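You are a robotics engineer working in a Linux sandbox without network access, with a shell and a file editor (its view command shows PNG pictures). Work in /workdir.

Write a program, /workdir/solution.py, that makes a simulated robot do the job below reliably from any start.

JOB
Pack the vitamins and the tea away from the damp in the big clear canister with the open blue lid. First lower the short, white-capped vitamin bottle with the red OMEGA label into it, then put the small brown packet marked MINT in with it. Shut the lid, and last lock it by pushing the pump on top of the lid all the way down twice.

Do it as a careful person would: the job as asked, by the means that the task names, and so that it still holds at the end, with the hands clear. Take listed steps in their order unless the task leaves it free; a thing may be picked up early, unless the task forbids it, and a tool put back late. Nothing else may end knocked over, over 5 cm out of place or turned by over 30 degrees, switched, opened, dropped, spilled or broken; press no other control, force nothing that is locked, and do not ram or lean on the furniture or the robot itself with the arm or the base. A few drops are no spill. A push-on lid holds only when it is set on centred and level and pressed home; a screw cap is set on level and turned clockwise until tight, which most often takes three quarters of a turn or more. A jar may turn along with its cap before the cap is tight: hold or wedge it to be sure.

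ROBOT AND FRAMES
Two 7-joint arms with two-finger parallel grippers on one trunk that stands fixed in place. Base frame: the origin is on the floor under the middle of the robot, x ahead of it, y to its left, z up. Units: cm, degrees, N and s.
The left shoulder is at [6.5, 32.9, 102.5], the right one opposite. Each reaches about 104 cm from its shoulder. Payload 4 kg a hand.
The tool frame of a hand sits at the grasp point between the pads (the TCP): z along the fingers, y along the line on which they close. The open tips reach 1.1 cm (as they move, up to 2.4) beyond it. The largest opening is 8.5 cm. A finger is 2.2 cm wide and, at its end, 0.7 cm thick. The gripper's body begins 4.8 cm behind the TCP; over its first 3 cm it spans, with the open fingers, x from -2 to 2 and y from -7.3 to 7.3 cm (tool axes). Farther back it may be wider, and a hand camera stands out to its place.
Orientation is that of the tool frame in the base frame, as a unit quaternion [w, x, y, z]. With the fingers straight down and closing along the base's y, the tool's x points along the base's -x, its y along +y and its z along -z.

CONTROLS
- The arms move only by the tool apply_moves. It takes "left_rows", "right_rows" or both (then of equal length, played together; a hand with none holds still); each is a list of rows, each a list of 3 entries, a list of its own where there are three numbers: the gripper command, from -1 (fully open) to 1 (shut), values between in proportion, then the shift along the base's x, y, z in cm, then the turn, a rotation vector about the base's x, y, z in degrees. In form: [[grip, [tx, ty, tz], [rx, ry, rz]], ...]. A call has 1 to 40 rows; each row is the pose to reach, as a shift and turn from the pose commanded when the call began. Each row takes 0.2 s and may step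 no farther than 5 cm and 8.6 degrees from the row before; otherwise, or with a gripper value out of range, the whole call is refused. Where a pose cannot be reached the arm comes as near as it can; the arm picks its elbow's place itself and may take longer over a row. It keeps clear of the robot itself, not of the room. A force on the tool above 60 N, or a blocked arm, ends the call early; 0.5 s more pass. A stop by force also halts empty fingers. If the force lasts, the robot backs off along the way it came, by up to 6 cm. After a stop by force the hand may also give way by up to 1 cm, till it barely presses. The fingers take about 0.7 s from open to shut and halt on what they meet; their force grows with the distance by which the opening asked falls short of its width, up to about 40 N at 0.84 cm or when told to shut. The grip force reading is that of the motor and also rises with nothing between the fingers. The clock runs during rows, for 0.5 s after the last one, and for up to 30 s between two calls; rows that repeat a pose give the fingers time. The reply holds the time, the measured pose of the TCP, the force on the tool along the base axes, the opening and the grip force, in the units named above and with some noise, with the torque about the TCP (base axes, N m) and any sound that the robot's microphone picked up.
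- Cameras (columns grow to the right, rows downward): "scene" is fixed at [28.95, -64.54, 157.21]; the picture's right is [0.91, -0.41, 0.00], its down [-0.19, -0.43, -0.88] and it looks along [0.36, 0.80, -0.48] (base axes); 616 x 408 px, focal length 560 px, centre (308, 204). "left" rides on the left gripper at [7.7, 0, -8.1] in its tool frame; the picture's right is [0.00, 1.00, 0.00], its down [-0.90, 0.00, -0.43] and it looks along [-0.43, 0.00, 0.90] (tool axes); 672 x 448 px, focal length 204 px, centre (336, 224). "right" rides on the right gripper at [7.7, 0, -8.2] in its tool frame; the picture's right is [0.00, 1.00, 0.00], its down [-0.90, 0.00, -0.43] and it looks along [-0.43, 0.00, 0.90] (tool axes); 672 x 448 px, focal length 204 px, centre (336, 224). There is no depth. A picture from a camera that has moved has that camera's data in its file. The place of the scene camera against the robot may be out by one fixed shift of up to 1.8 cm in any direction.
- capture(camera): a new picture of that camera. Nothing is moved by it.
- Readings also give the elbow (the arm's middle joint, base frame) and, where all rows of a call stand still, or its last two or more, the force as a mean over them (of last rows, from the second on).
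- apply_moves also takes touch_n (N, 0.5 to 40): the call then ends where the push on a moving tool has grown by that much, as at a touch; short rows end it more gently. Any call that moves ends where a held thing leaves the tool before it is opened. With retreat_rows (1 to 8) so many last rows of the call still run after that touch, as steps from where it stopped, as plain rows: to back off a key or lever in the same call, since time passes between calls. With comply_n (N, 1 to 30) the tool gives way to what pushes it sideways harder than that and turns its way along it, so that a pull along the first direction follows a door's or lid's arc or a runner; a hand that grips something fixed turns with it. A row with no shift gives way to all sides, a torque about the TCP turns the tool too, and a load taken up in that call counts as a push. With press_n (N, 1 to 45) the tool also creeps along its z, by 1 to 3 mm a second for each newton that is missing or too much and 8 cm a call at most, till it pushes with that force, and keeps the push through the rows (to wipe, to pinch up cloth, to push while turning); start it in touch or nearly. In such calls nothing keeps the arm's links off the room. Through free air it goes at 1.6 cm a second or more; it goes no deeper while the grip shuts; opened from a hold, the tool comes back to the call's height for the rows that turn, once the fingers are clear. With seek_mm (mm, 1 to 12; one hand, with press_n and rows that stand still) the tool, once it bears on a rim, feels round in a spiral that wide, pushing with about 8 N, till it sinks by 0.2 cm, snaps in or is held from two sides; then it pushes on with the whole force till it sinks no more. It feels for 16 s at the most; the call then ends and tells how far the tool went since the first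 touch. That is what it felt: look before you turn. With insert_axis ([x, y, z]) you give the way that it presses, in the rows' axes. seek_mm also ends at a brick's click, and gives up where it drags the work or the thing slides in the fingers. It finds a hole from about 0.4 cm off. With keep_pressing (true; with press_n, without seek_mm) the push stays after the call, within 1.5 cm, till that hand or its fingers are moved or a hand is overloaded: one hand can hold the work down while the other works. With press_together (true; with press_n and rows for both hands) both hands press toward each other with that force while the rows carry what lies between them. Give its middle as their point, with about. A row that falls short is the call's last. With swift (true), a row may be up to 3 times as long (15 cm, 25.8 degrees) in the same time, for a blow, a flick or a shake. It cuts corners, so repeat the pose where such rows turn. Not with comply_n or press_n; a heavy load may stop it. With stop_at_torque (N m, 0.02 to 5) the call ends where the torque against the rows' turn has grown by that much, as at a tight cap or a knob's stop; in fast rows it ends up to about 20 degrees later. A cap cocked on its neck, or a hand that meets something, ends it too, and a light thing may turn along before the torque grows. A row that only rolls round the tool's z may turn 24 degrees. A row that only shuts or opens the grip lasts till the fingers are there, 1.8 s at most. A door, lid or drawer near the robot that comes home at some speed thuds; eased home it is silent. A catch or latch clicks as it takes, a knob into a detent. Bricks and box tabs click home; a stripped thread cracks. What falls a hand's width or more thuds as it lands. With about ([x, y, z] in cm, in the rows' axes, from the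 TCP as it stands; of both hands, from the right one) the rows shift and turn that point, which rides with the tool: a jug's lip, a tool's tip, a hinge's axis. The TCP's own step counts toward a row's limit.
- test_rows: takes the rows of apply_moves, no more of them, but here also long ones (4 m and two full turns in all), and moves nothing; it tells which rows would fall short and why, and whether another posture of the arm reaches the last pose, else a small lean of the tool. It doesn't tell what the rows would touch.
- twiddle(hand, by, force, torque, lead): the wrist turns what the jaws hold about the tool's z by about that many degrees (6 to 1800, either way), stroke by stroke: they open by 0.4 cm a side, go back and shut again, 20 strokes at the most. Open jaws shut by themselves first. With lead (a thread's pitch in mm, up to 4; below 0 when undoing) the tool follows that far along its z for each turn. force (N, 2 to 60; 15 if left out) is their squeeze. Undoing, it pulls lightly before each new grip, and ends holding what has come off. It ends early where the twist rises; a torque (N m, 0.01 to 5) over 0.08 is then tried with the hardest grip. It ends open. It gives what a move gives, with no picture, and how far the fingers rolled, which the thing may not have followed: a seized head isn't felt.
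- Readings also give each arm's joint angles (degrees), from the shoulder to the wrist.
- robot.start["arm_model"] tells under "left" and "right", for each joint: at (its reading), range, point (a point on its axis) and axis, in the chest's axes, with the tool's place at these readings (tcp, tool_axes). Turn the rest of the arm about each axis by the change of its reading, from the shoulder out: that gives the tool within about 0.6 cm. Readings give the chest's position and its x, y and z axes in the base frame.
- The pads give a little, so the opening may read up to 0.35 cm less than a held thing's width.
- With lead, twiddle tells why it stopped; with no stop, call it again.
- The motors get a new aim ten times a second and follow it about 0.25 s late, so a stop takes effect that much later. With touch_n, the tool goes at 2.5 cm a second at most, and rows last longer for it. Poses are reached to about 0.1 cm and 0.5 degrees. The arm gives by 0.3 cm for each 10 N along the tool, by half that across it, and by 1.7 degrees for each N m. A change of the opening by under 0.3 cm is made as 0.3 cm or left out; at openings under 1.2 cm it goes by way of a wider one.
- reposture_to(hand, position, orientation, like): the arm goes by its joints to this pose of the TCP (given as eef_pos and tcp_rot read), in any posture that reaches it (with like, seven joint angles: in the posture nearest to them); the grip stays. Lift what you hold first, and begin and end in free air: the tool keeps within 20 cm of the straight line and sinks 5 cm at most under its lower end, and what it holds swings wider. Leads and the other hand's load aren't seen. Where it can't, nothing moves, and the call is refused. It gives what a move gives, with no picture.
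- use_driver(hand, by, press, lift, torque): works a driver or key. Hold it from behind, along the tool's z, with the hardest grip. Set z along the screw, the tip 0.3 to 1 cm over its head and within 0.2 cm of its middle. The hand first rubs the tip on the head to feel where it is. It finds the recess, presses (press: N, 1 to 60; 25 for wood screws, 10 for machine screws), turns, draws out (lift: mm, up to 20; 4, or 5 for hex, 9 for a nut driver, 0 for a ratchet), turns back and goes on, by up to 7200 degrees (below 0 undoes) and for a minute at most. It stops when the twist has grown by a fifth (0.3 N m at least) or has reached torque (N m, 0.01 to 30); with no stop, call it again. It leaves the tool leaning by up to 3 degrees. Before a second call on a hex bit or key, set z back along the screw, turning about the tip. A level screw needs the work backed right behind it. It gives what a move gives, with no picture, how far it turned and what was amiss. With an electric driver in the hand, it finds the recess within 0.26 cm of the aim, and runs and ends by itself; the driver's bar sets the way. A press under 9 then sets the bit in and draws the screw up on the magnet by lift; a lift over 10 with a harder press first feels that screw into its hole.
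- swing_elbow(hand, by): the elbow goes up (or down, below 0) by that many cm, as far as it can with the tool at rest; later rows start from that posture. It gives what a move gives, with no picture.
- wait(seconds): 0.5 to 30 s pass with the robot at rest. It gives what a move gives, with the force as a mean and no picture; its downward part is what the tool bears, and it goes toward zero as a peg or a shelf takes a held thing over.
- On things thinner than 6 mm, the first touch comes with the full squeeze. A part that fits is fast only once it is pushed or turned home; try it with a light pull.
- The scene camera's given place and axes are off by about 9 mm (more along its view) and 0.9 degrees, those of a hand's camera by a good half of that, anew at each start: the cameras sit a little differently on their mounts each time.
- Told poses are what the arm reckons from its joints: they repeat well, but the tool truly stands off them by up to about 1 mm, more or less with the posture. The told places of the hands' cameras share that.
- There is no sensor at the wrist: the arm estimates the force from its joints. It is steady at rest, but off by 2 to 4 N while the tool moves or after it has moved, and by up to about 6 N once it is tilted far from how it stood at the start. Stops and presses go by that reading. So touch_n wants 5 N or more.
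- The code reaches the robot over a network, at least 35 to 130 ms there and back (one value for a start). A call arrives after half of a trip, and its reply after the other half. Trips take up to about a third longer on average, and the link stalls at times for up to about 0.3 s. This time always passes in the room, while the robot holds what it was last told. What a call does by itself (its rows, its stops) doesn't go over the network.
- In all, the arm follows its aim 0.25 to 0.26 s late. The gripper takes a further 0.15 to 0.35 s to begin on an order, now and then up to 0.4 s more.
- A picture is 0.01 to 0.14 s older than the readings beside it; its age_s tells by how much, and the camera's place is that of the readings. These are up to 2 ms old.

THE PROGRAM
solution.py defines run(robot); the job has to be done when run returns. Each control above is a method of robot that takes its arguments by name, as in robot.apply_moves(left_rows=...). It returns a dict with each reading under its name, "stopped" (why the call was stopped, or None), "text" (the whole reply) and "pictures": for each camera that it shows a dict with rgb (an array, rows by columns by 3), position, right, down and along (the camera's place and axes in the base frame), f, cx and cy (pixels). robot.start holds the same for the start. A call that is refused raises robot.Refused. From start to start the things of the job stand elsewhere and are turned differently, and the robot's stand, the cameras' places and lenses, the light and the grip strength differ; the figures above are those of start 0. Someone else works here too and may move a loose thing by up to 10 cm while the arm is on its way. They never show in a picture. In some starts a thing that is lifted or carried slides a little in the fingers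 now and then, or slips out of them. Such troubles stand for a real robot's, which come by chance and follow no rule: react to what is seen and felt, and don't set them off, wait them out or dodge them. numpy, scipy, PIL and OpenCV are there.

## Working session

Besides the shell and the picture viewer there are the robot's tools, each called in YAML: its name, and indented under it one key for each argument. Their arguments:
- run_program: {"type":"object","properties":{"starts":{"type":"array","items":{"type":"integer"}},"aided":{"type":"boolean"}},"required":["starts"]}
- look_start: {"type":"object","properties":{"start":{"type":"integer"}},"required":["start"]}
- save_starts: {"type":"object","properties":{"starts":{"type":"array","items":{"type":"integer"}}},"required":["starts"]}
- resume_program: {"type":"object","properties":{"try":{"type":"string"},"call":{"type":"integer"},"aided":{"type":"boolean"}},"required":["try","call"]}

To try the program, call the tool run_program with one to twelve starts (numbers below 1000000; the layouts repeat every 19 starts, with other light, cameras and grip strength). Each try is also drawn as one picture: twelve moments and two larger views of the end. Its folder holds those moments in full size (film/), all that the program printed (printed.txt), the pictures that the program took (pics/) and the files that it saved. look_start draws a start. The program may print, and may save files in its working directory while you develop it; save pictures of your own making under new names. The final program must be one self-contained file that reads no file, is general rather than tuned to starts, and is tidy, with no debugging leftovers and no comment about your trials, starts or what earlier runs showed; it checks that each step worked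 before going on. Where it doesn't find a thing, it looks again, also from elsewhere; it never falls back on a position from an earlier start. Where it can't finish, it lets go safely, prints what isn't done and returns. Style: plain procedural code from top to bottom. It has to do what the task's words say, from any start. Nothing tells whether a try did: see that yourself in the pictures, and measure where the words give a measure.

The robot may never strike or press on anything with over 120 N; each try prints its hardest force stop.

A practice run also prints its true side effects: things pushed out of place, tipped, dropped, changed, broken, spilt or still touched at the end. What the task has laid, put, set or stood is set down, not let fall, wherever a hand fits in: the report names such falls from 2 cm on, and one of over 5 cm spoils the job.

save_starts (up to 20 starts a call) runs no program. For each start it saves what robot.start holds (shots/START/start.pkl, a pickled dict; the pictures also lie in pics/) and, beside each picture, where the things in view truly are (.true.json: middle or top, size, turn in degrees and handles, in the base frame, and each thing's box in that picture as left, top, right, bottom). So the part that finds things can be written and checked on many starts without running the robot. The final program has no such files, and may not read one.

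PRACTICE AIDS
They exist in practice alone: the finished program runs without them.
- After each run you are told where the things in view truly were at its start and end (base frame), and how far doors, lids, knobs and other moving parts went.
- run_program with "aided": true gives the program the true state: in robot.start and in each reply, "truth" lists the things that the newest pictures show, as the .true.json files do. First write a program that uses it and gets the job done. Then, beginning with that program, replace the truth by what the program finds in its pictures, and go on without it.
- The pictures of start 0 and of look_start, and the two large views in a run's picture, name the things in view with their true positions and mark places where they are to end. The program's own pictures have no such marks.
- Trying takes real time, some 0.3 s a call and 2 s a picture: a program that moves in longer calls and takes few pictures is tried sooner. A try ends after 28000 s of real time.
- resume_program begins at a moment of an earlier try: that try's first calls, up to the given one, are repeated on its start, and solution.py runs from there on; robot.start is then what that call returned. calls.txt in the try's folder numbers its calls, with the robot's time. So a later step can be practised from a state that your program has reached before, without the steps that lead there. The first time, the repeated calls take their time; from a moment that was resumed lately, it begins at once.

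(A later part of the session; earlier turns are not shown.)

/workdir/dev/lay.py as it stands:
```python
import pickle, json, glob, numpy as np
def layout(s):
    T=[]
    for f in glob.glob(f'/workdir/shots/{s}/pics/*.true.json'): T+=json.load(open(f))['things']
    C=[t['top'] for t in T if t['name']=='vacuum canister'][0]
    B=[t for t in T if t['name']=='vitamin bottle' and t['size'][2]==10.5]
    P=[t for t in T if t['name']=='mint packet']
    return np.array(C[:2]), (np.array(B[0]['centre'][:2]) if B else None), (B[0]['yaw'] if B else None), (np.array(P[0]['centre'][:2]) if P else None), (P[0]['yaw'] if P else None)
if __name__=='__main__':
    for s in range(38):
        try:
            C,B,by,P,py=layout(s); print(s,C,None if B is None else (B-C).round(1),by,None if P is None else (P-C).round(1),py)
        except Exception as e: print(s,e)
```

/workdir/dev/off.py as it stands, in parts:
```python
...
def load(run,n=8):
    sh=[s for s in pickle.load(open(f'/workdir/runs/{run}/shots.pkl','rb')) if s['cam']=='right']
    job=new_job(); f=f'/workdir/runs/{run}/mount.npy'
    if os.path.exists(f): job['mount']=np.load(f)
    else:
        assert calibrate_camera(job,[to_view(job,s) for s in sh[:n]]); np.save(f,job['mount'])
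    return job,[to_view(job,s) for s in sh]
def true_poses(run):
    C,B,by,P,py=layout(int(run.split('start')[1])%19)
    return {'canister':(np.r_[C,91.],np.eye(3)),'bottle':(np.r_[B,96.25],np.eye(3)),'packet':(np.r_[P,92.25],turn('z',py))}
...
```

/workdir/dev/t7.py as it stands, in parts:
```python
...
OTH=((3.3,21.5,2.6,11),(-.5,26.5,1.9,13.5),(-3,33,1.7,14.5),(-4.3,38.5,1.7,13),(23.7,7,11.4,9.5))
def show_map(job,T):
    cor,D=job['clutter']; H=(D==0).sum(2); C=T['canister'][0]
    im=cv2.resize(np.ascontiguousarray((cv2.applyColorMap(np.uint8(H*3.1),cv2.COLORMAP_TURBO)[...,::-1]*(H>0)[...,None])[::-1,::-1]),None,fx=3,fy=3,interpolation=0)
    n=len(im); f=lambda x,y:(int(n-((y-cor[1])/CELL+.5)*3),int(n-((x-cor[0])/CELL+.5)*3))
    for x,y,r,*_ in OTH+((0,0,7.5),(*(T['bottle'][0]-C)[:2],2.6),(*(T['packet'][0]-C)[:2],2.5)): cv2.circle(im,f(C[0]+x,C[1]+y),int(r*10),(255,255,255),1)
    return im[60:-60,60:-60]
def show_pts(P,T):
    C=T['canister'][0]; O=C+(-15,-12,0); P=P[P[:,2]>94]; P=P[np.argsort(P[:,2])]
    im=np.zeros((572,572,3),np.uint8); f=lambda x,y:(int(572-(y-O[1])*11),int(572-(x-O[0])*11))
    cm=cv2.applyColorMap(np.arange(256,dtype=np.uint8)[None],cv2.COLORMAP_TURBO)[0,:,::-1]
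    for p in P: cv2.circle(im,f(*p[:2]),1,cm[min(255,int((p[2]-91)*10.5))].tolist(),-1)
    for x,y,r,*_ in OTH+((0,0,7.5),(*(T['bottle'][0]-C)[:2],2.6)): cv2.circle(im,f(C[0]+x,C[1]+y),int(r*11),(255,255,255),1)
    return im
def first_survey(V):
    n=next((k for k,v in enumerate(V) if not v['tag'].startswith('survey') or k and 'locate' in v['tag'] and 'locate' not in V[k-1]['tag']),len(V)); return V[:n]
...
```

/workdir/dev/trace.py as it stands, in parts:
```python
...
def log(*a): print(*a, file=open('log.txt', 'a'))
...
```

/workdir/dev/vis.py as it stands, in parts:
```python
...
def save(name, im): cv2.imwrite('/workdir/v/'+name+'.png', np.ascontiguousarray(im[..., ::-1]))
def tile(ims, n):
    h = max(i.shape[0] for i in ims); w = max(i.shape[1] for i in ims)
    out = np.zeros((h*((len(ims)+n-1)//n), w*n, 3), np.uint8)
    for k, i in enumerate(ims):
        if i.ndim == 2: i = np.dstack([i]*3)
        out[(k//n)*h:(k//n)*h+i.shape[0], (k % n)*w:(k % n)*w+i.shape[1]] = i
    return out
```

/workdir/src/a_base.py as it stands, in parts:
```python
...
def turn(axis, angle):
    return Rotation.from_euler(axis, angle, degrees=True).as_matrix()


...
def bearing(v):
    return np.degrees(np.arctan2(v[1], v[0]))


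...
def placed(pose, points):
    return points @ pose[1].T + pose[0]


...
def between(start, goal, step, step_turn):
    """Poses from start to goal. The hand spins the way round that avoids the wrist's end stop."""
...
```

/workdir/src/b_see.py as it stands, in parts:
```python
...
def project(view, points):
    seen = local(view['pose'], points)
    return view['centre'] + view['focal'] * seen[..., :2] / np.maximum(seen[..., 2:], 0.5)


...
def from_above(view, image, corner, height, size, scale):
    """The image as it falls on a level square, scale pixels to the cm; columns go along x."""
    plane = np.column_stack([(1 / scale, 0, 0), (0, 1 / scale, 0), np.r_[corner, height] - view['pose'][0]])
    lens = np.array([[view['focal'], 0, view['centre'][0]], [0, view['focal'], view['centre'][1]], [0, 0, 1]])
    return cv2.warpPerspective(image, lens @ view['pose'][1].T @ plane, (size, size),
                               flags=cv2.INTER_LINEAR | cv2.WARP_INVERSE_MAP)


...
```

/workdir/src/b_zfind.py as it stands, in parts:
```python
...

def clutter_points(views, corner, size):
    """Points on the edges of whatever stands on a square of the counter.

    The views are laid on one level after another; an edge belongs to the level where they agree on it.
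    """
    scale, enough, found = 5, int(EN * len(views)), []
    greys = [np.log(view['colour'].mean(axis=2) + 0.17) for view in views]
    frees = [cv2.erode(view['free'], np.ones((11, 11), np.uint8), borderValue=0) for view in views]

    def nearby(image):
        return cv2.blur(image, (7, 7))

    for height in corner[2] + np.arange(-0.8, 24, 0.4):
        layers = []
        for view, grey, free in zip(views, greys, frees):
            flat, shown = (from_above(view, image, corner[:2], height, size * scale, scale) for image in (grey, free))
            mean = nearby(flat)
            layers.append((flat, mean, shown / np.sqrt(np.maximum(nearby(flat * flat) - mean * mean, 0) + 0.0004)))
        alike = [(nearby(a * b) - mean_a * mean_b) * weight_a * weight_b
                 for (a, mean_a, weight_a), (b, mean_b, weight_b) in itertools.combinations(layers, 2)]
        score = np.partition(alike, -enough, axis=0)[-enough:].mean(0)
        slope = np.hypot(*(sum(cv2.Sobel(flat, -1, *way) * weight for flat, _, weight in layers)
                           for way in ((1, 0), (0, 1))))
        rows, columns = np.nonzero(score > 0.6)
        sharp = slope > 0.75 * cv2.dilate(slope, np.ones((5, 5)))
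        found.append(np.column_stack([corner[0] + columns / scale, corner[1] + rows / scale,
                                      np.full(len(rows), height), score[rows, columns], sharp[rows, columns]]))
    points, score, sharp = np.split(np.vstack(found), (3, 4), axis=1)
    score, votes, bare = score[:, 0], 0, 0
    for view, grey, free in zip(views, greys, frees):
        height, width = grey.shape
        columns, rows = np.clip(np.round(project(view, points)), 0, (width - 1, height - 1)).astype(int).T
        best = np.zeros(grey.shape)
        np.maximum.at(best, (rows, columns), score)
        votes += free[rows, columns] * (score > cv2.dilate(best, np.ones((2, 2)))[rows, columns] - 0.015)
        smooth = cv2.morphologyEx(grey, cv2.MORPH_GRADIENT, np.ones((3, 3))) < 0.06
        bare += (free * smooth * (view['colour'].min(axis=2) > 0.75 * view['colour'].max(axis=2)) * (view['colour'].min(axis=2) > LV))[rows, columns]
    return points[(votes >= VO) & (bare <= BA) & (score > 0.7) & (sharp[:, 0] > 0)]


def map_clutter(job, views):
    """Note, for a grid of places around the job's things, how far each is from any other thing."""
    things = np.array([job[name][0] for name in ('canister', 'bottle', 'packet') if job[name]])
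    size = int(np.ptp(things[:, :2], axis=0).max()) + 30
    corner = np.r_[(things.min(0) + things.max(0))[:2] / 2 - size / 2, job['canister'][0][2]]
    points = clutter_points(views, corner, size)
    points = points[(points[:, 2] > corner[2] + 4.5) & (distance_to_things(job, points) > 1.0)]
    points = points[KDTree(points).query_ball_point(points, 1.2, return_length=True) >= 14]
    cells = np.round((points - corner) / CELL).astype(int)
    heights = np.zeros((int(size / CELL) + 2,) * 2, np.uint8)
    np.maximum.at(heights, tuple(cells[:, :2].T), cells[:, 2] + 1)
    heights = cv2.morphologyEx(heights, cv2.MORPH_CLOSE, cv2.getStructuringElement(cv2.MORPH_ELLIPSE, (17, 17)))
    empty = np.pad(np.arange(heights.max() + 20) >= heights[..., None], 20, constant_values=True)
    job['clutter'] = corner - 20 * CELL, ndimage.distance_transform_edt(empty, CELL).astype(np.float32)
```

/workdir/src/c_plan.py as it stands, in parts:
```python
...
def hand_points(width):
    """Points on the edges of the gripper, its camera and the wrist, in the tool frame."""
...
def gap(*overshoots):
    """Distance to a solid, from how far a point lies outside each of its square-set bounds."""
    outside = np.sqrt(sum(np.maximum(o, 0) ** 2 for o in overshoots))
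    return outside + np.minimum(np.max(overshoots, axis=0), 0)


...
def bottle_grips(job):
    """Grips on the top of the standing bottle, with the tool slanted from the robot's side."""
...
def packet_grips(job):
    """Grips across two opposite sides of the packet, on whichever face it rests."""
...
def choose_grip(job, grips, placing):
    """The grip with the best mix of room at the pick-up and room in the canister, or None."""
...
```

View /workdir/v/a.png

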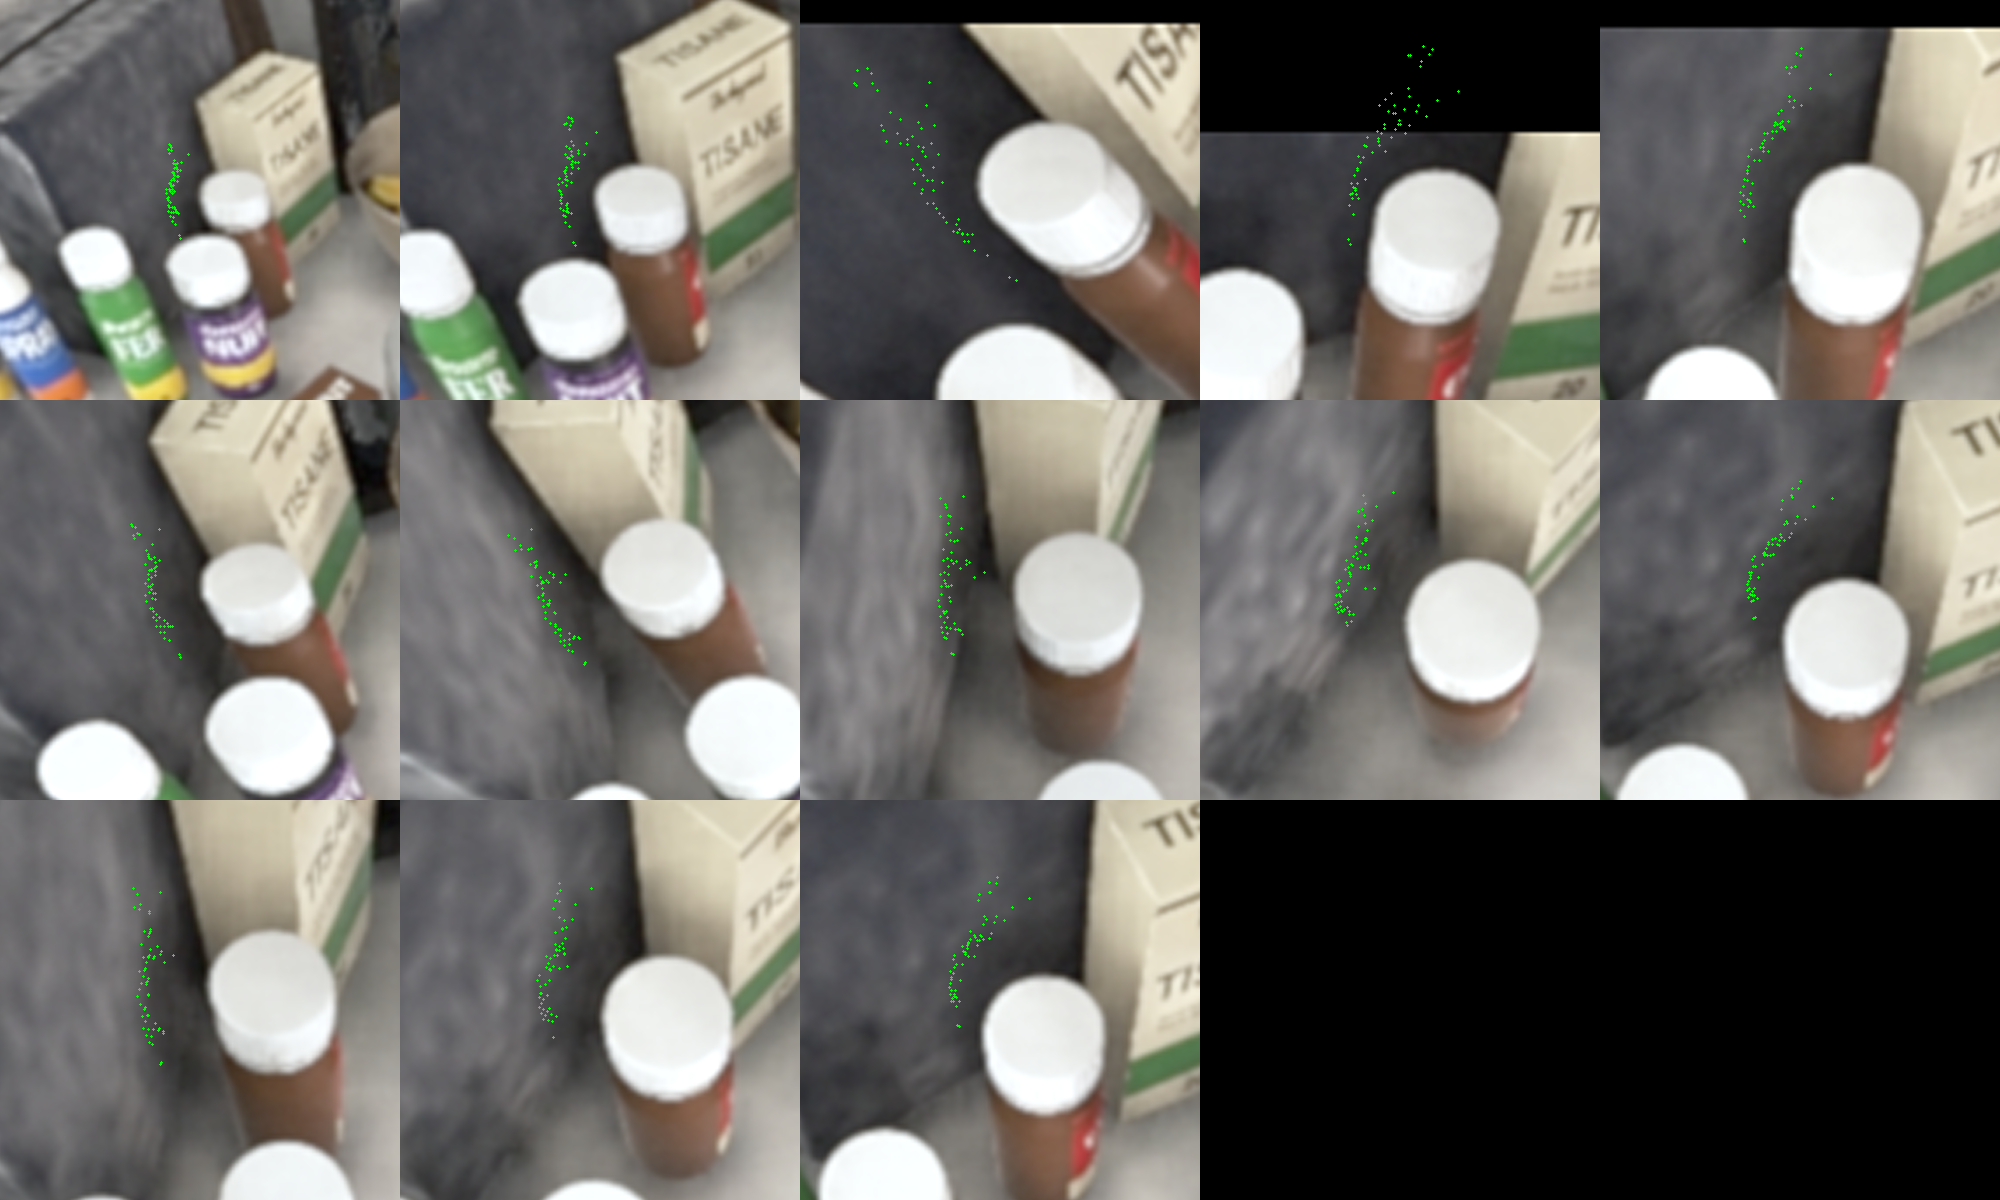

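```bash
cd /workdir; python3 - <<'E'
p='src/b_zfind.py'; s=open(p).read()
s=s.replace("    frees = [cv2","    details = [grey - cv2.GaussianBlur(grey, (0, 0), SG) for grey in greys]\n    frees = [cv2")
s=s.replace("        for view, grey, free in zip(views, greys, frees):\n            flat, shown","        for view, detail, free in zip(views, details, frees):\n            flat, shown").replace("for image in (grey, free))","for image in (detail, free))").replace("+ 0.0004)","+ RG ** 2)")
open(p,'w').write(s)
E
cd dev; cat > t8.py <<'E'
from t7 import *
import off
ims=[]
D=[]
for run in ['013_start58','013_start67','013_start57']:
    job,V=load(run,7); D.append((first_survey(V),true_poses(run)))
for off.EN,off.LV,off.VO,off.BA,off.SG,off.RG in ((1.6,0.18,5,0,3,0.012),(1.6,0.18,5,9,3,0.012),(1.2,0.4,5,0,4,0.015)):
  for V,T in D: ims.append(show_pts(clutter_points(V,T['canister'][0]+(-15,-12,0),52),T))
save('a',tile(ims,3))
E
python3 t8.py
```

```text
(no output)
```

View /workdir/v/a.png

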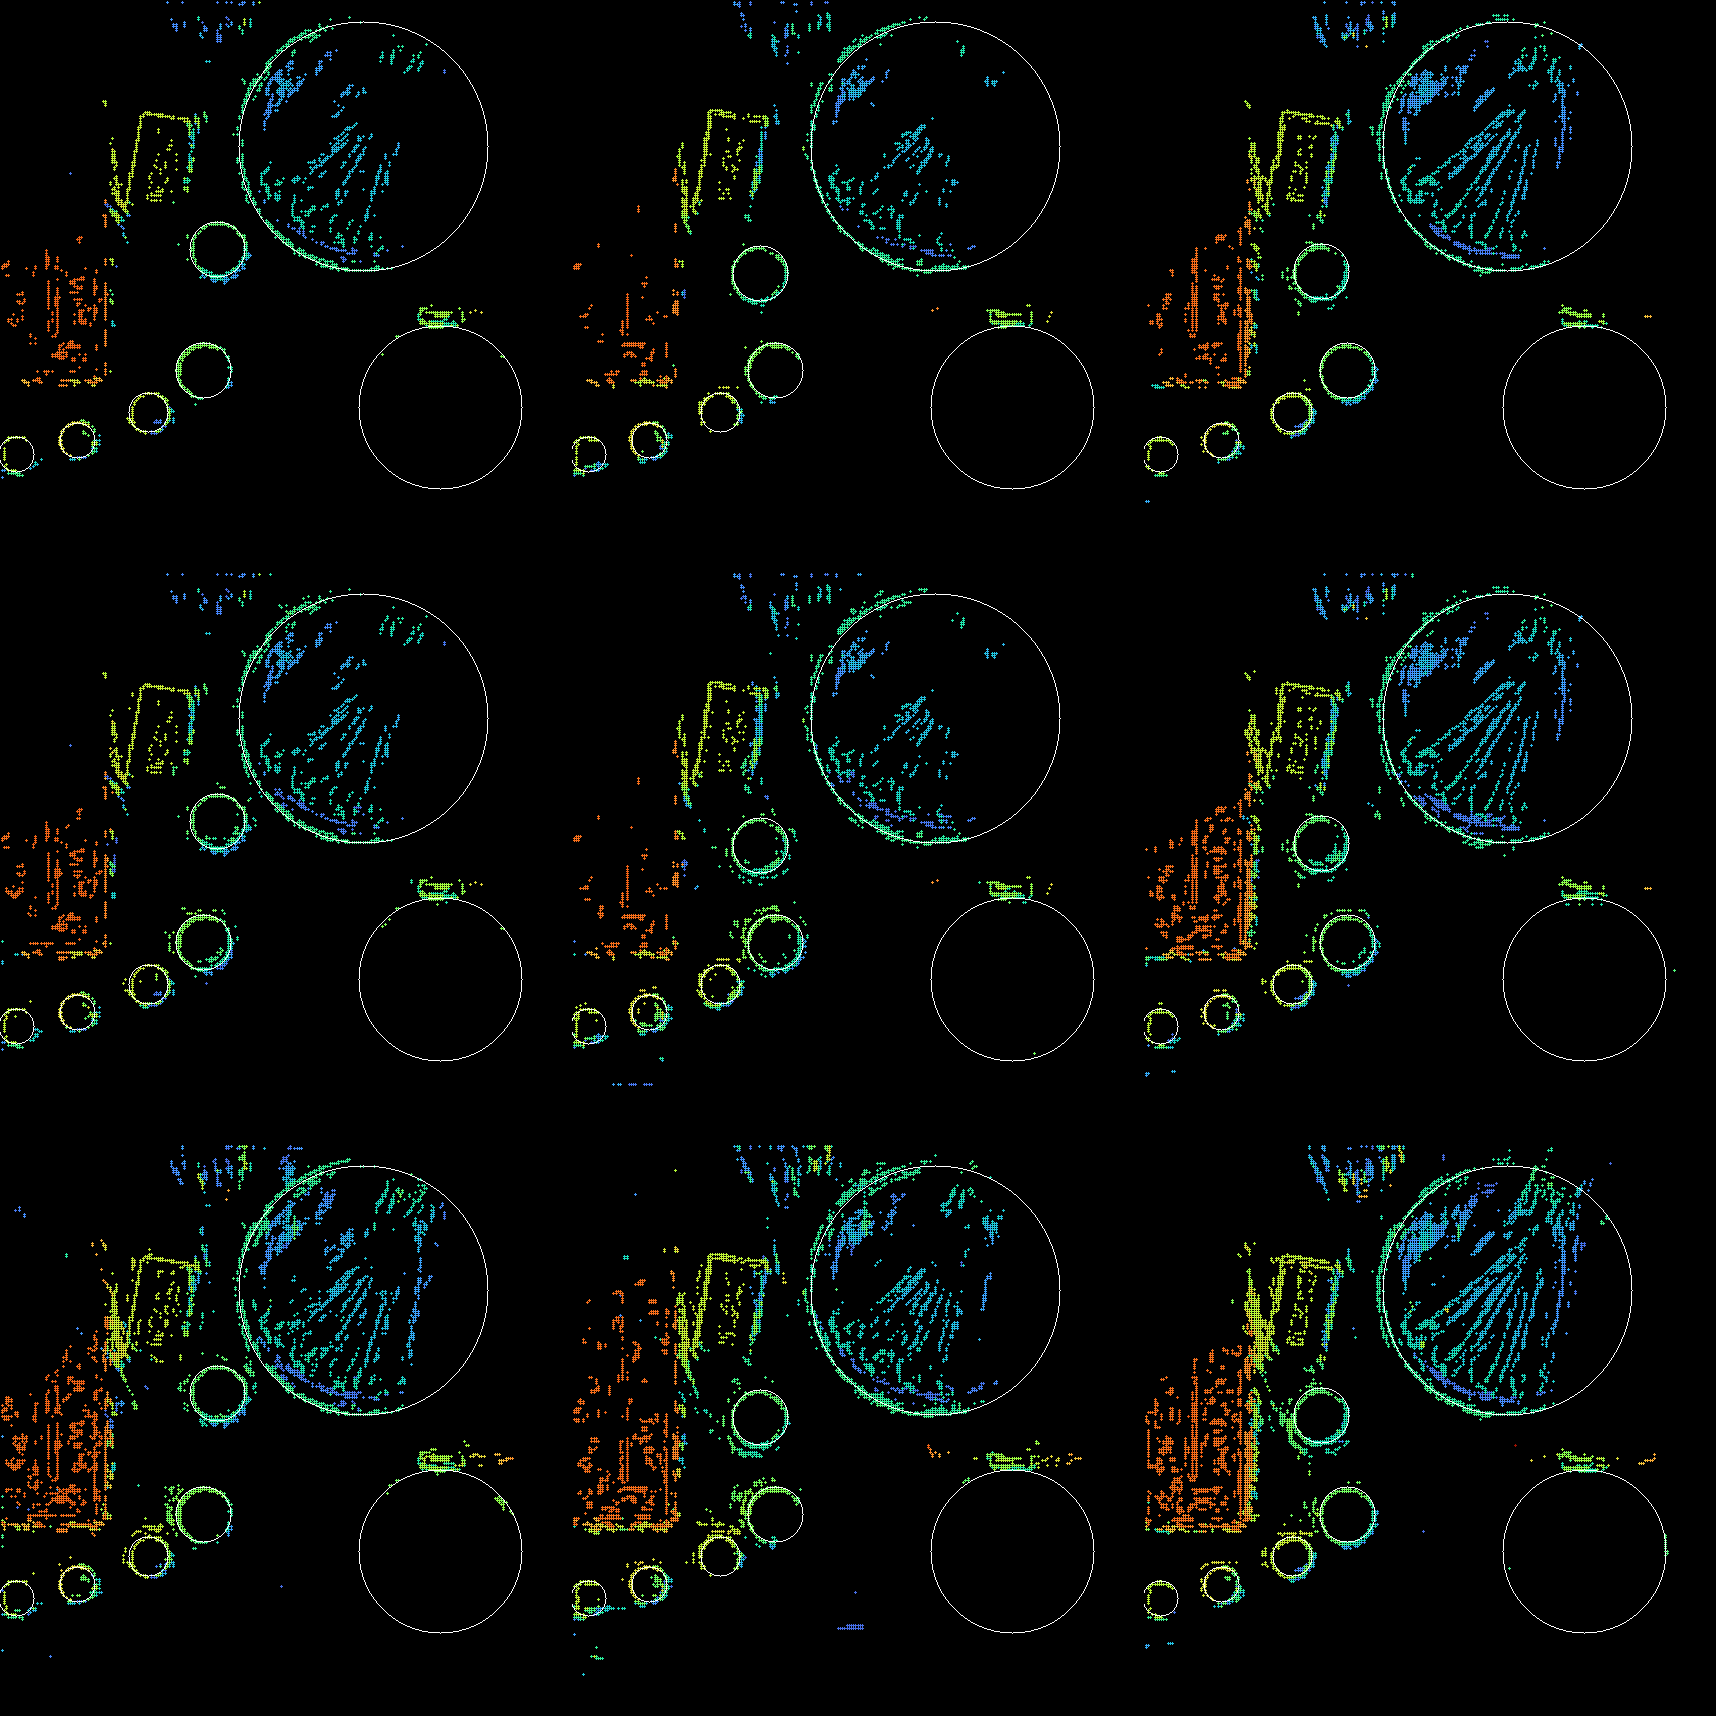

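```bash
cd /workdir; python3 - <<'E'
p='src/b_zfind.py'; s=open(p).read()
a=s.index('def clutter_points'); b=s.index('def map_clutter')
s=s[:a]+'''def clutter_points(views, corner, size):
    """Points on the edges of whatever stands on a square of the counter.

    The views are laid on one level after another; an edge belongs to the level where they agree on it.
    """
    scale, enough, found = 5, int(EN * len(views)), []
    greys = [np.log(view['colour'].mean(axis=2) + 0.17) for view in views]
    details = [grey - cv2.GaussianBlur(grey, (0, 0), SG) for grey in greys]
    frees = [cv2.erode(view['free'], np.ones((11, 11), np.uint8), borderValue=0) for view in views]

    def nearby(image):
        return cv2.blur(image, (7, 7))

    for height in corner[2] + np.arange(-0.8, 24, 0.4):
        layers = []
        for view, detail, free in zip(views, details, frees):
            flat, shown = (from_above(view, image, corner[:2], height, size * scale, scale)
                           for image in (detail, free))
            mean = nearby(flat)
            layers.append((flat, mean, shown / np.sqrt(abs(nearby(flat * flat) - mean * mean) + RG ** 2)))
        alike = [(nearby(a * b) - mean_a * mean_b) * weight_a * weight_b
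                 for (a, mean_a, weight_a), (b, mean_b, weight_b) in itertools.combinations(layers, 2)]
        score = np.partition(alike, -enough, axis=0)[-enough:].mean(0)
        slope = np.hypot(*(sum(cv2.Sobel(flat, -1, *way) * (weight > 0) for flat, _, weight in layers)
                           for way in ((1, 0), (0, 1))))
        sharp = slope > SH * cv2.dilate(slope, np.ones((WI, WI)))
        rows, columns = np.nonzero(score > 0.6)
        found.append(np.column_stack([corner[0] + columns / scale, corner[1] + rows / scale,
                                      np.full(len(rows), height), score[rows, columns], sharp[rows, columns]]))
    found = np.vstack(found)
    points, score, sharp, votes = found[:, :3], found[:, 3], found[:, 4] > 0, 0
    for view, free in zip(views, frees):
        columns, rows = np.clip(np.round(project(view, points)), 0, np.array(free.T.shape) - 1).astype(int).T
        best = np.zeros(free.shape)
        np.maximum.at(best, (rows, columns), score)
        votes += free[rows, columns] * (score > cv2.dilate(best, np.ones((2, 2)))[rows, columns] - 0.015)
    return points[(votes >= VO) & (score > SC) & sharp]


'''+s[b:]
open(p,'w').write(s)
E
cd dev; sed -i 's/^for off.EN.*/for off.EN,off.VO,off.SG,off.RG,off.SH,off.WI,off.SC in ((1.6,5,3,0.012,0.5,9,0.7),(1.4,5,3,0.01,0.4,9,0.65),(1.2,4,2.5,0.01,0.5,9,0.65)):/' t8.py; python3 t8.py
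```

```text
(no output)
```

View /workdir/v/a.png

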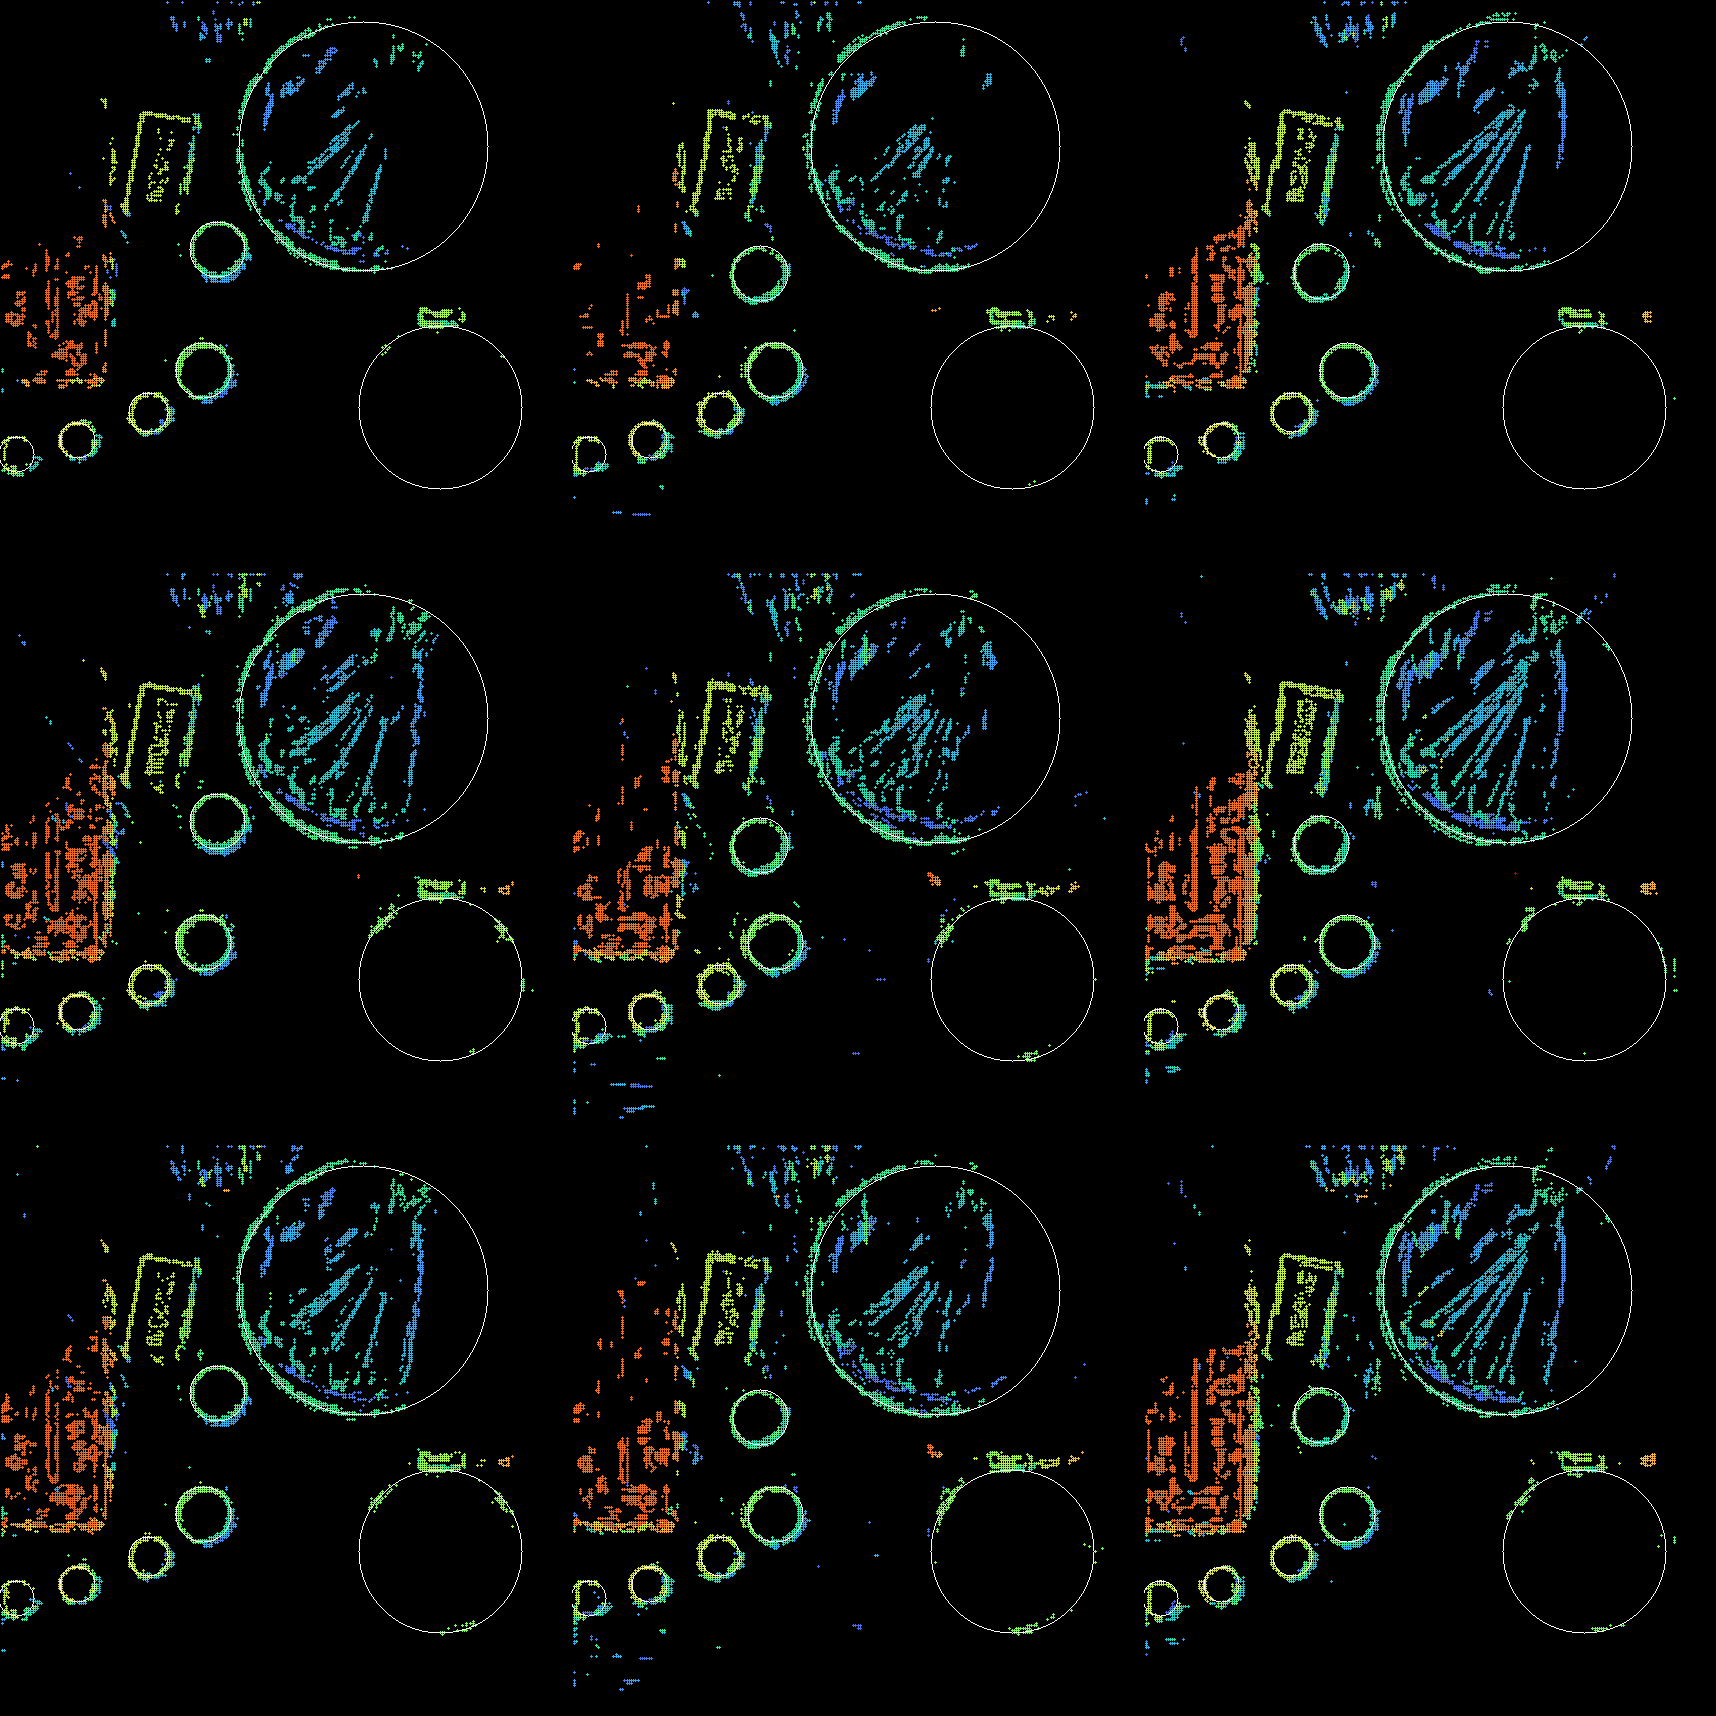

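```bash
cd /workdir; sed -i 's/int(EN \* len/int(1.5 * len/; s/(0, 0), SG)/(0, 0), 3)/; s/+ RG \*\* 2/+ 1e-4/; s/slope > SH \*/slope > 0.45 */; s/(WI, WI)/(9, 9)/; s/votes >= VO/votes >= 5/; s/score > SC/score > 0.67/' src/b_zfind.py; cd dev; cat > t6.py <<'E'
from t7 import *
def true_room(T,grip):
    C=T['canister'][0]; h=hand_points(grip['spread']); W=np.vstack([placed(p,h) for p in [grip['pose']]+between(grip['pose'],grip['before'],1,5)])-C
    o=[gap(np.hypot(W[:,0]-x,W[:,1]-y)-r,W[:,2]-t).min() for x,y,r,t in (OTH[0],OTH[1],OTH[4])]
    o.append(gap(abs(W[:,0]-15)-13,abs(W[:,1]-35.5)-5.5,W[:,2]-19).min())
    L=(W-(22,25.5,0))@turn('z',-10); o.append(gap(abs(L[:,0])-4.6,abs(L[:,1])-2.6,W[:,2]-13.4).min())
    return 'true %.2f(%s)'%(min(o),['NUIT','FER','bowl','case','box'][np.argmin(o)])
ims=[]
for run in sys.argv[1:]:
    job,V=load(run,7); T=true_poses(run); V=first_survey(V) if run>'013' else V[:8]
    job.update(T); job['opening']=100; t=time.time(); map_clutter(job,V); t=time.time()-t; ims.append(show_map(job,T))
    g=choose_grip(job,bottle_grips(job),bottle_placing); o=[run,'%.1fs'%t]
    f=lambda g: g and ('y%.0f'%bearing(g['pose'][1][:,0]),g['kind'],'%.2f'%g['room'],true_room(T,g))
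    o.append(f(g)); job['bottle']=(T['canister'][0]+(-.5,3.9,5.7),np.eye(3))
    g=choose_grip(job,packet_grips(job),packet_placing); o.append(f(g)); print(*o)
save('a',tile(ims[:8],4))
E
python3 t6.py 013_start{57,58,67} 011_start1 012_start{40,41,42,50,54} 007_start{0,11,22,10}
```

```text
013_start57 4.8s ('y30', 45, '1.17', 'true 0.45(NUIT)') ('y-19', (1, 40, -1, 0), '0.93', 'true 1.12(NUIT)')
013_start58 3.3s ('y20', 35, '0.65', 'true 0.68(bowl)') ('y-16', (0, 40, -1, 0), '1.46', 'true 2.57(NUIT)')
013_start67 3.9s ('y30', 35, '1.78', 'true 1.85(NUIT)') ('y5', (0, 20, -1, 0), '1.52', 'true 3.35(NUIT)')
011_start1 1.9s ('y20', 35, '0.57', 'true 0.68(bowl)') ('y-16', (0, 40, -1, 0), '1.46', 'true 2.57(NUIT)')
012_start40 1.9s ('y20', 35, '0.69', 'true 0.68(bowl)') ('y-9', (1, 40, -1, 0), '1.10', 'true 2.89(NUIT)')
012_start41 1.9s ('y20', 35, '0.96', 'true 0.68(bowl)') ('y-13', (0, 50, -1, 0), '0.34', 'true 0.90(NUIT)')
012_start42 1.8s ('y20', 35, '0.76', 'true 0.68(bowl)') ('y29', (1, 20, -1, 0), '1.45', 'true 4.79(NUIT)')
012_start50 1.3s ('y50', 35, '0.55', 'true 3.66(NUIT)') ('y0', (0, 30, -1, 0), '1.49', 'true 4.80(NUIT)')
012_start54 1.7s ('y-10', 35, '1.13', 'true 0.44(box)') ('y-50', (1, 10, -1, 0), '0.80', 'true -0.39(NUIT)')
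007_start0 2.0s ('y40', 40, '1.29', 'true 1.30(NUIT)') ('y-19', (1, 40, -1, 0), '0.72', 'true 1.12(NUIT)')
007_start11 2.0s ('y30', 35, '2.14', 'true 0.85(case)') ('y15', (1, 40, -1, 0), '1.41', 'true 5.93(FER)')
007_start22 1.7s ('y20', 35, '0.62', 'true 0.68(bowl)') ('y-13', (0, 50, -1, 0), '0.34', 'true 0.90(NUIT)')
007_start10 1.9s ('y30', 35, '1.78', 'true 1.85(NUIT)') ('y5', (0, 20, -1, 0), '1.52', 'true 3.35(NUIT)')
```

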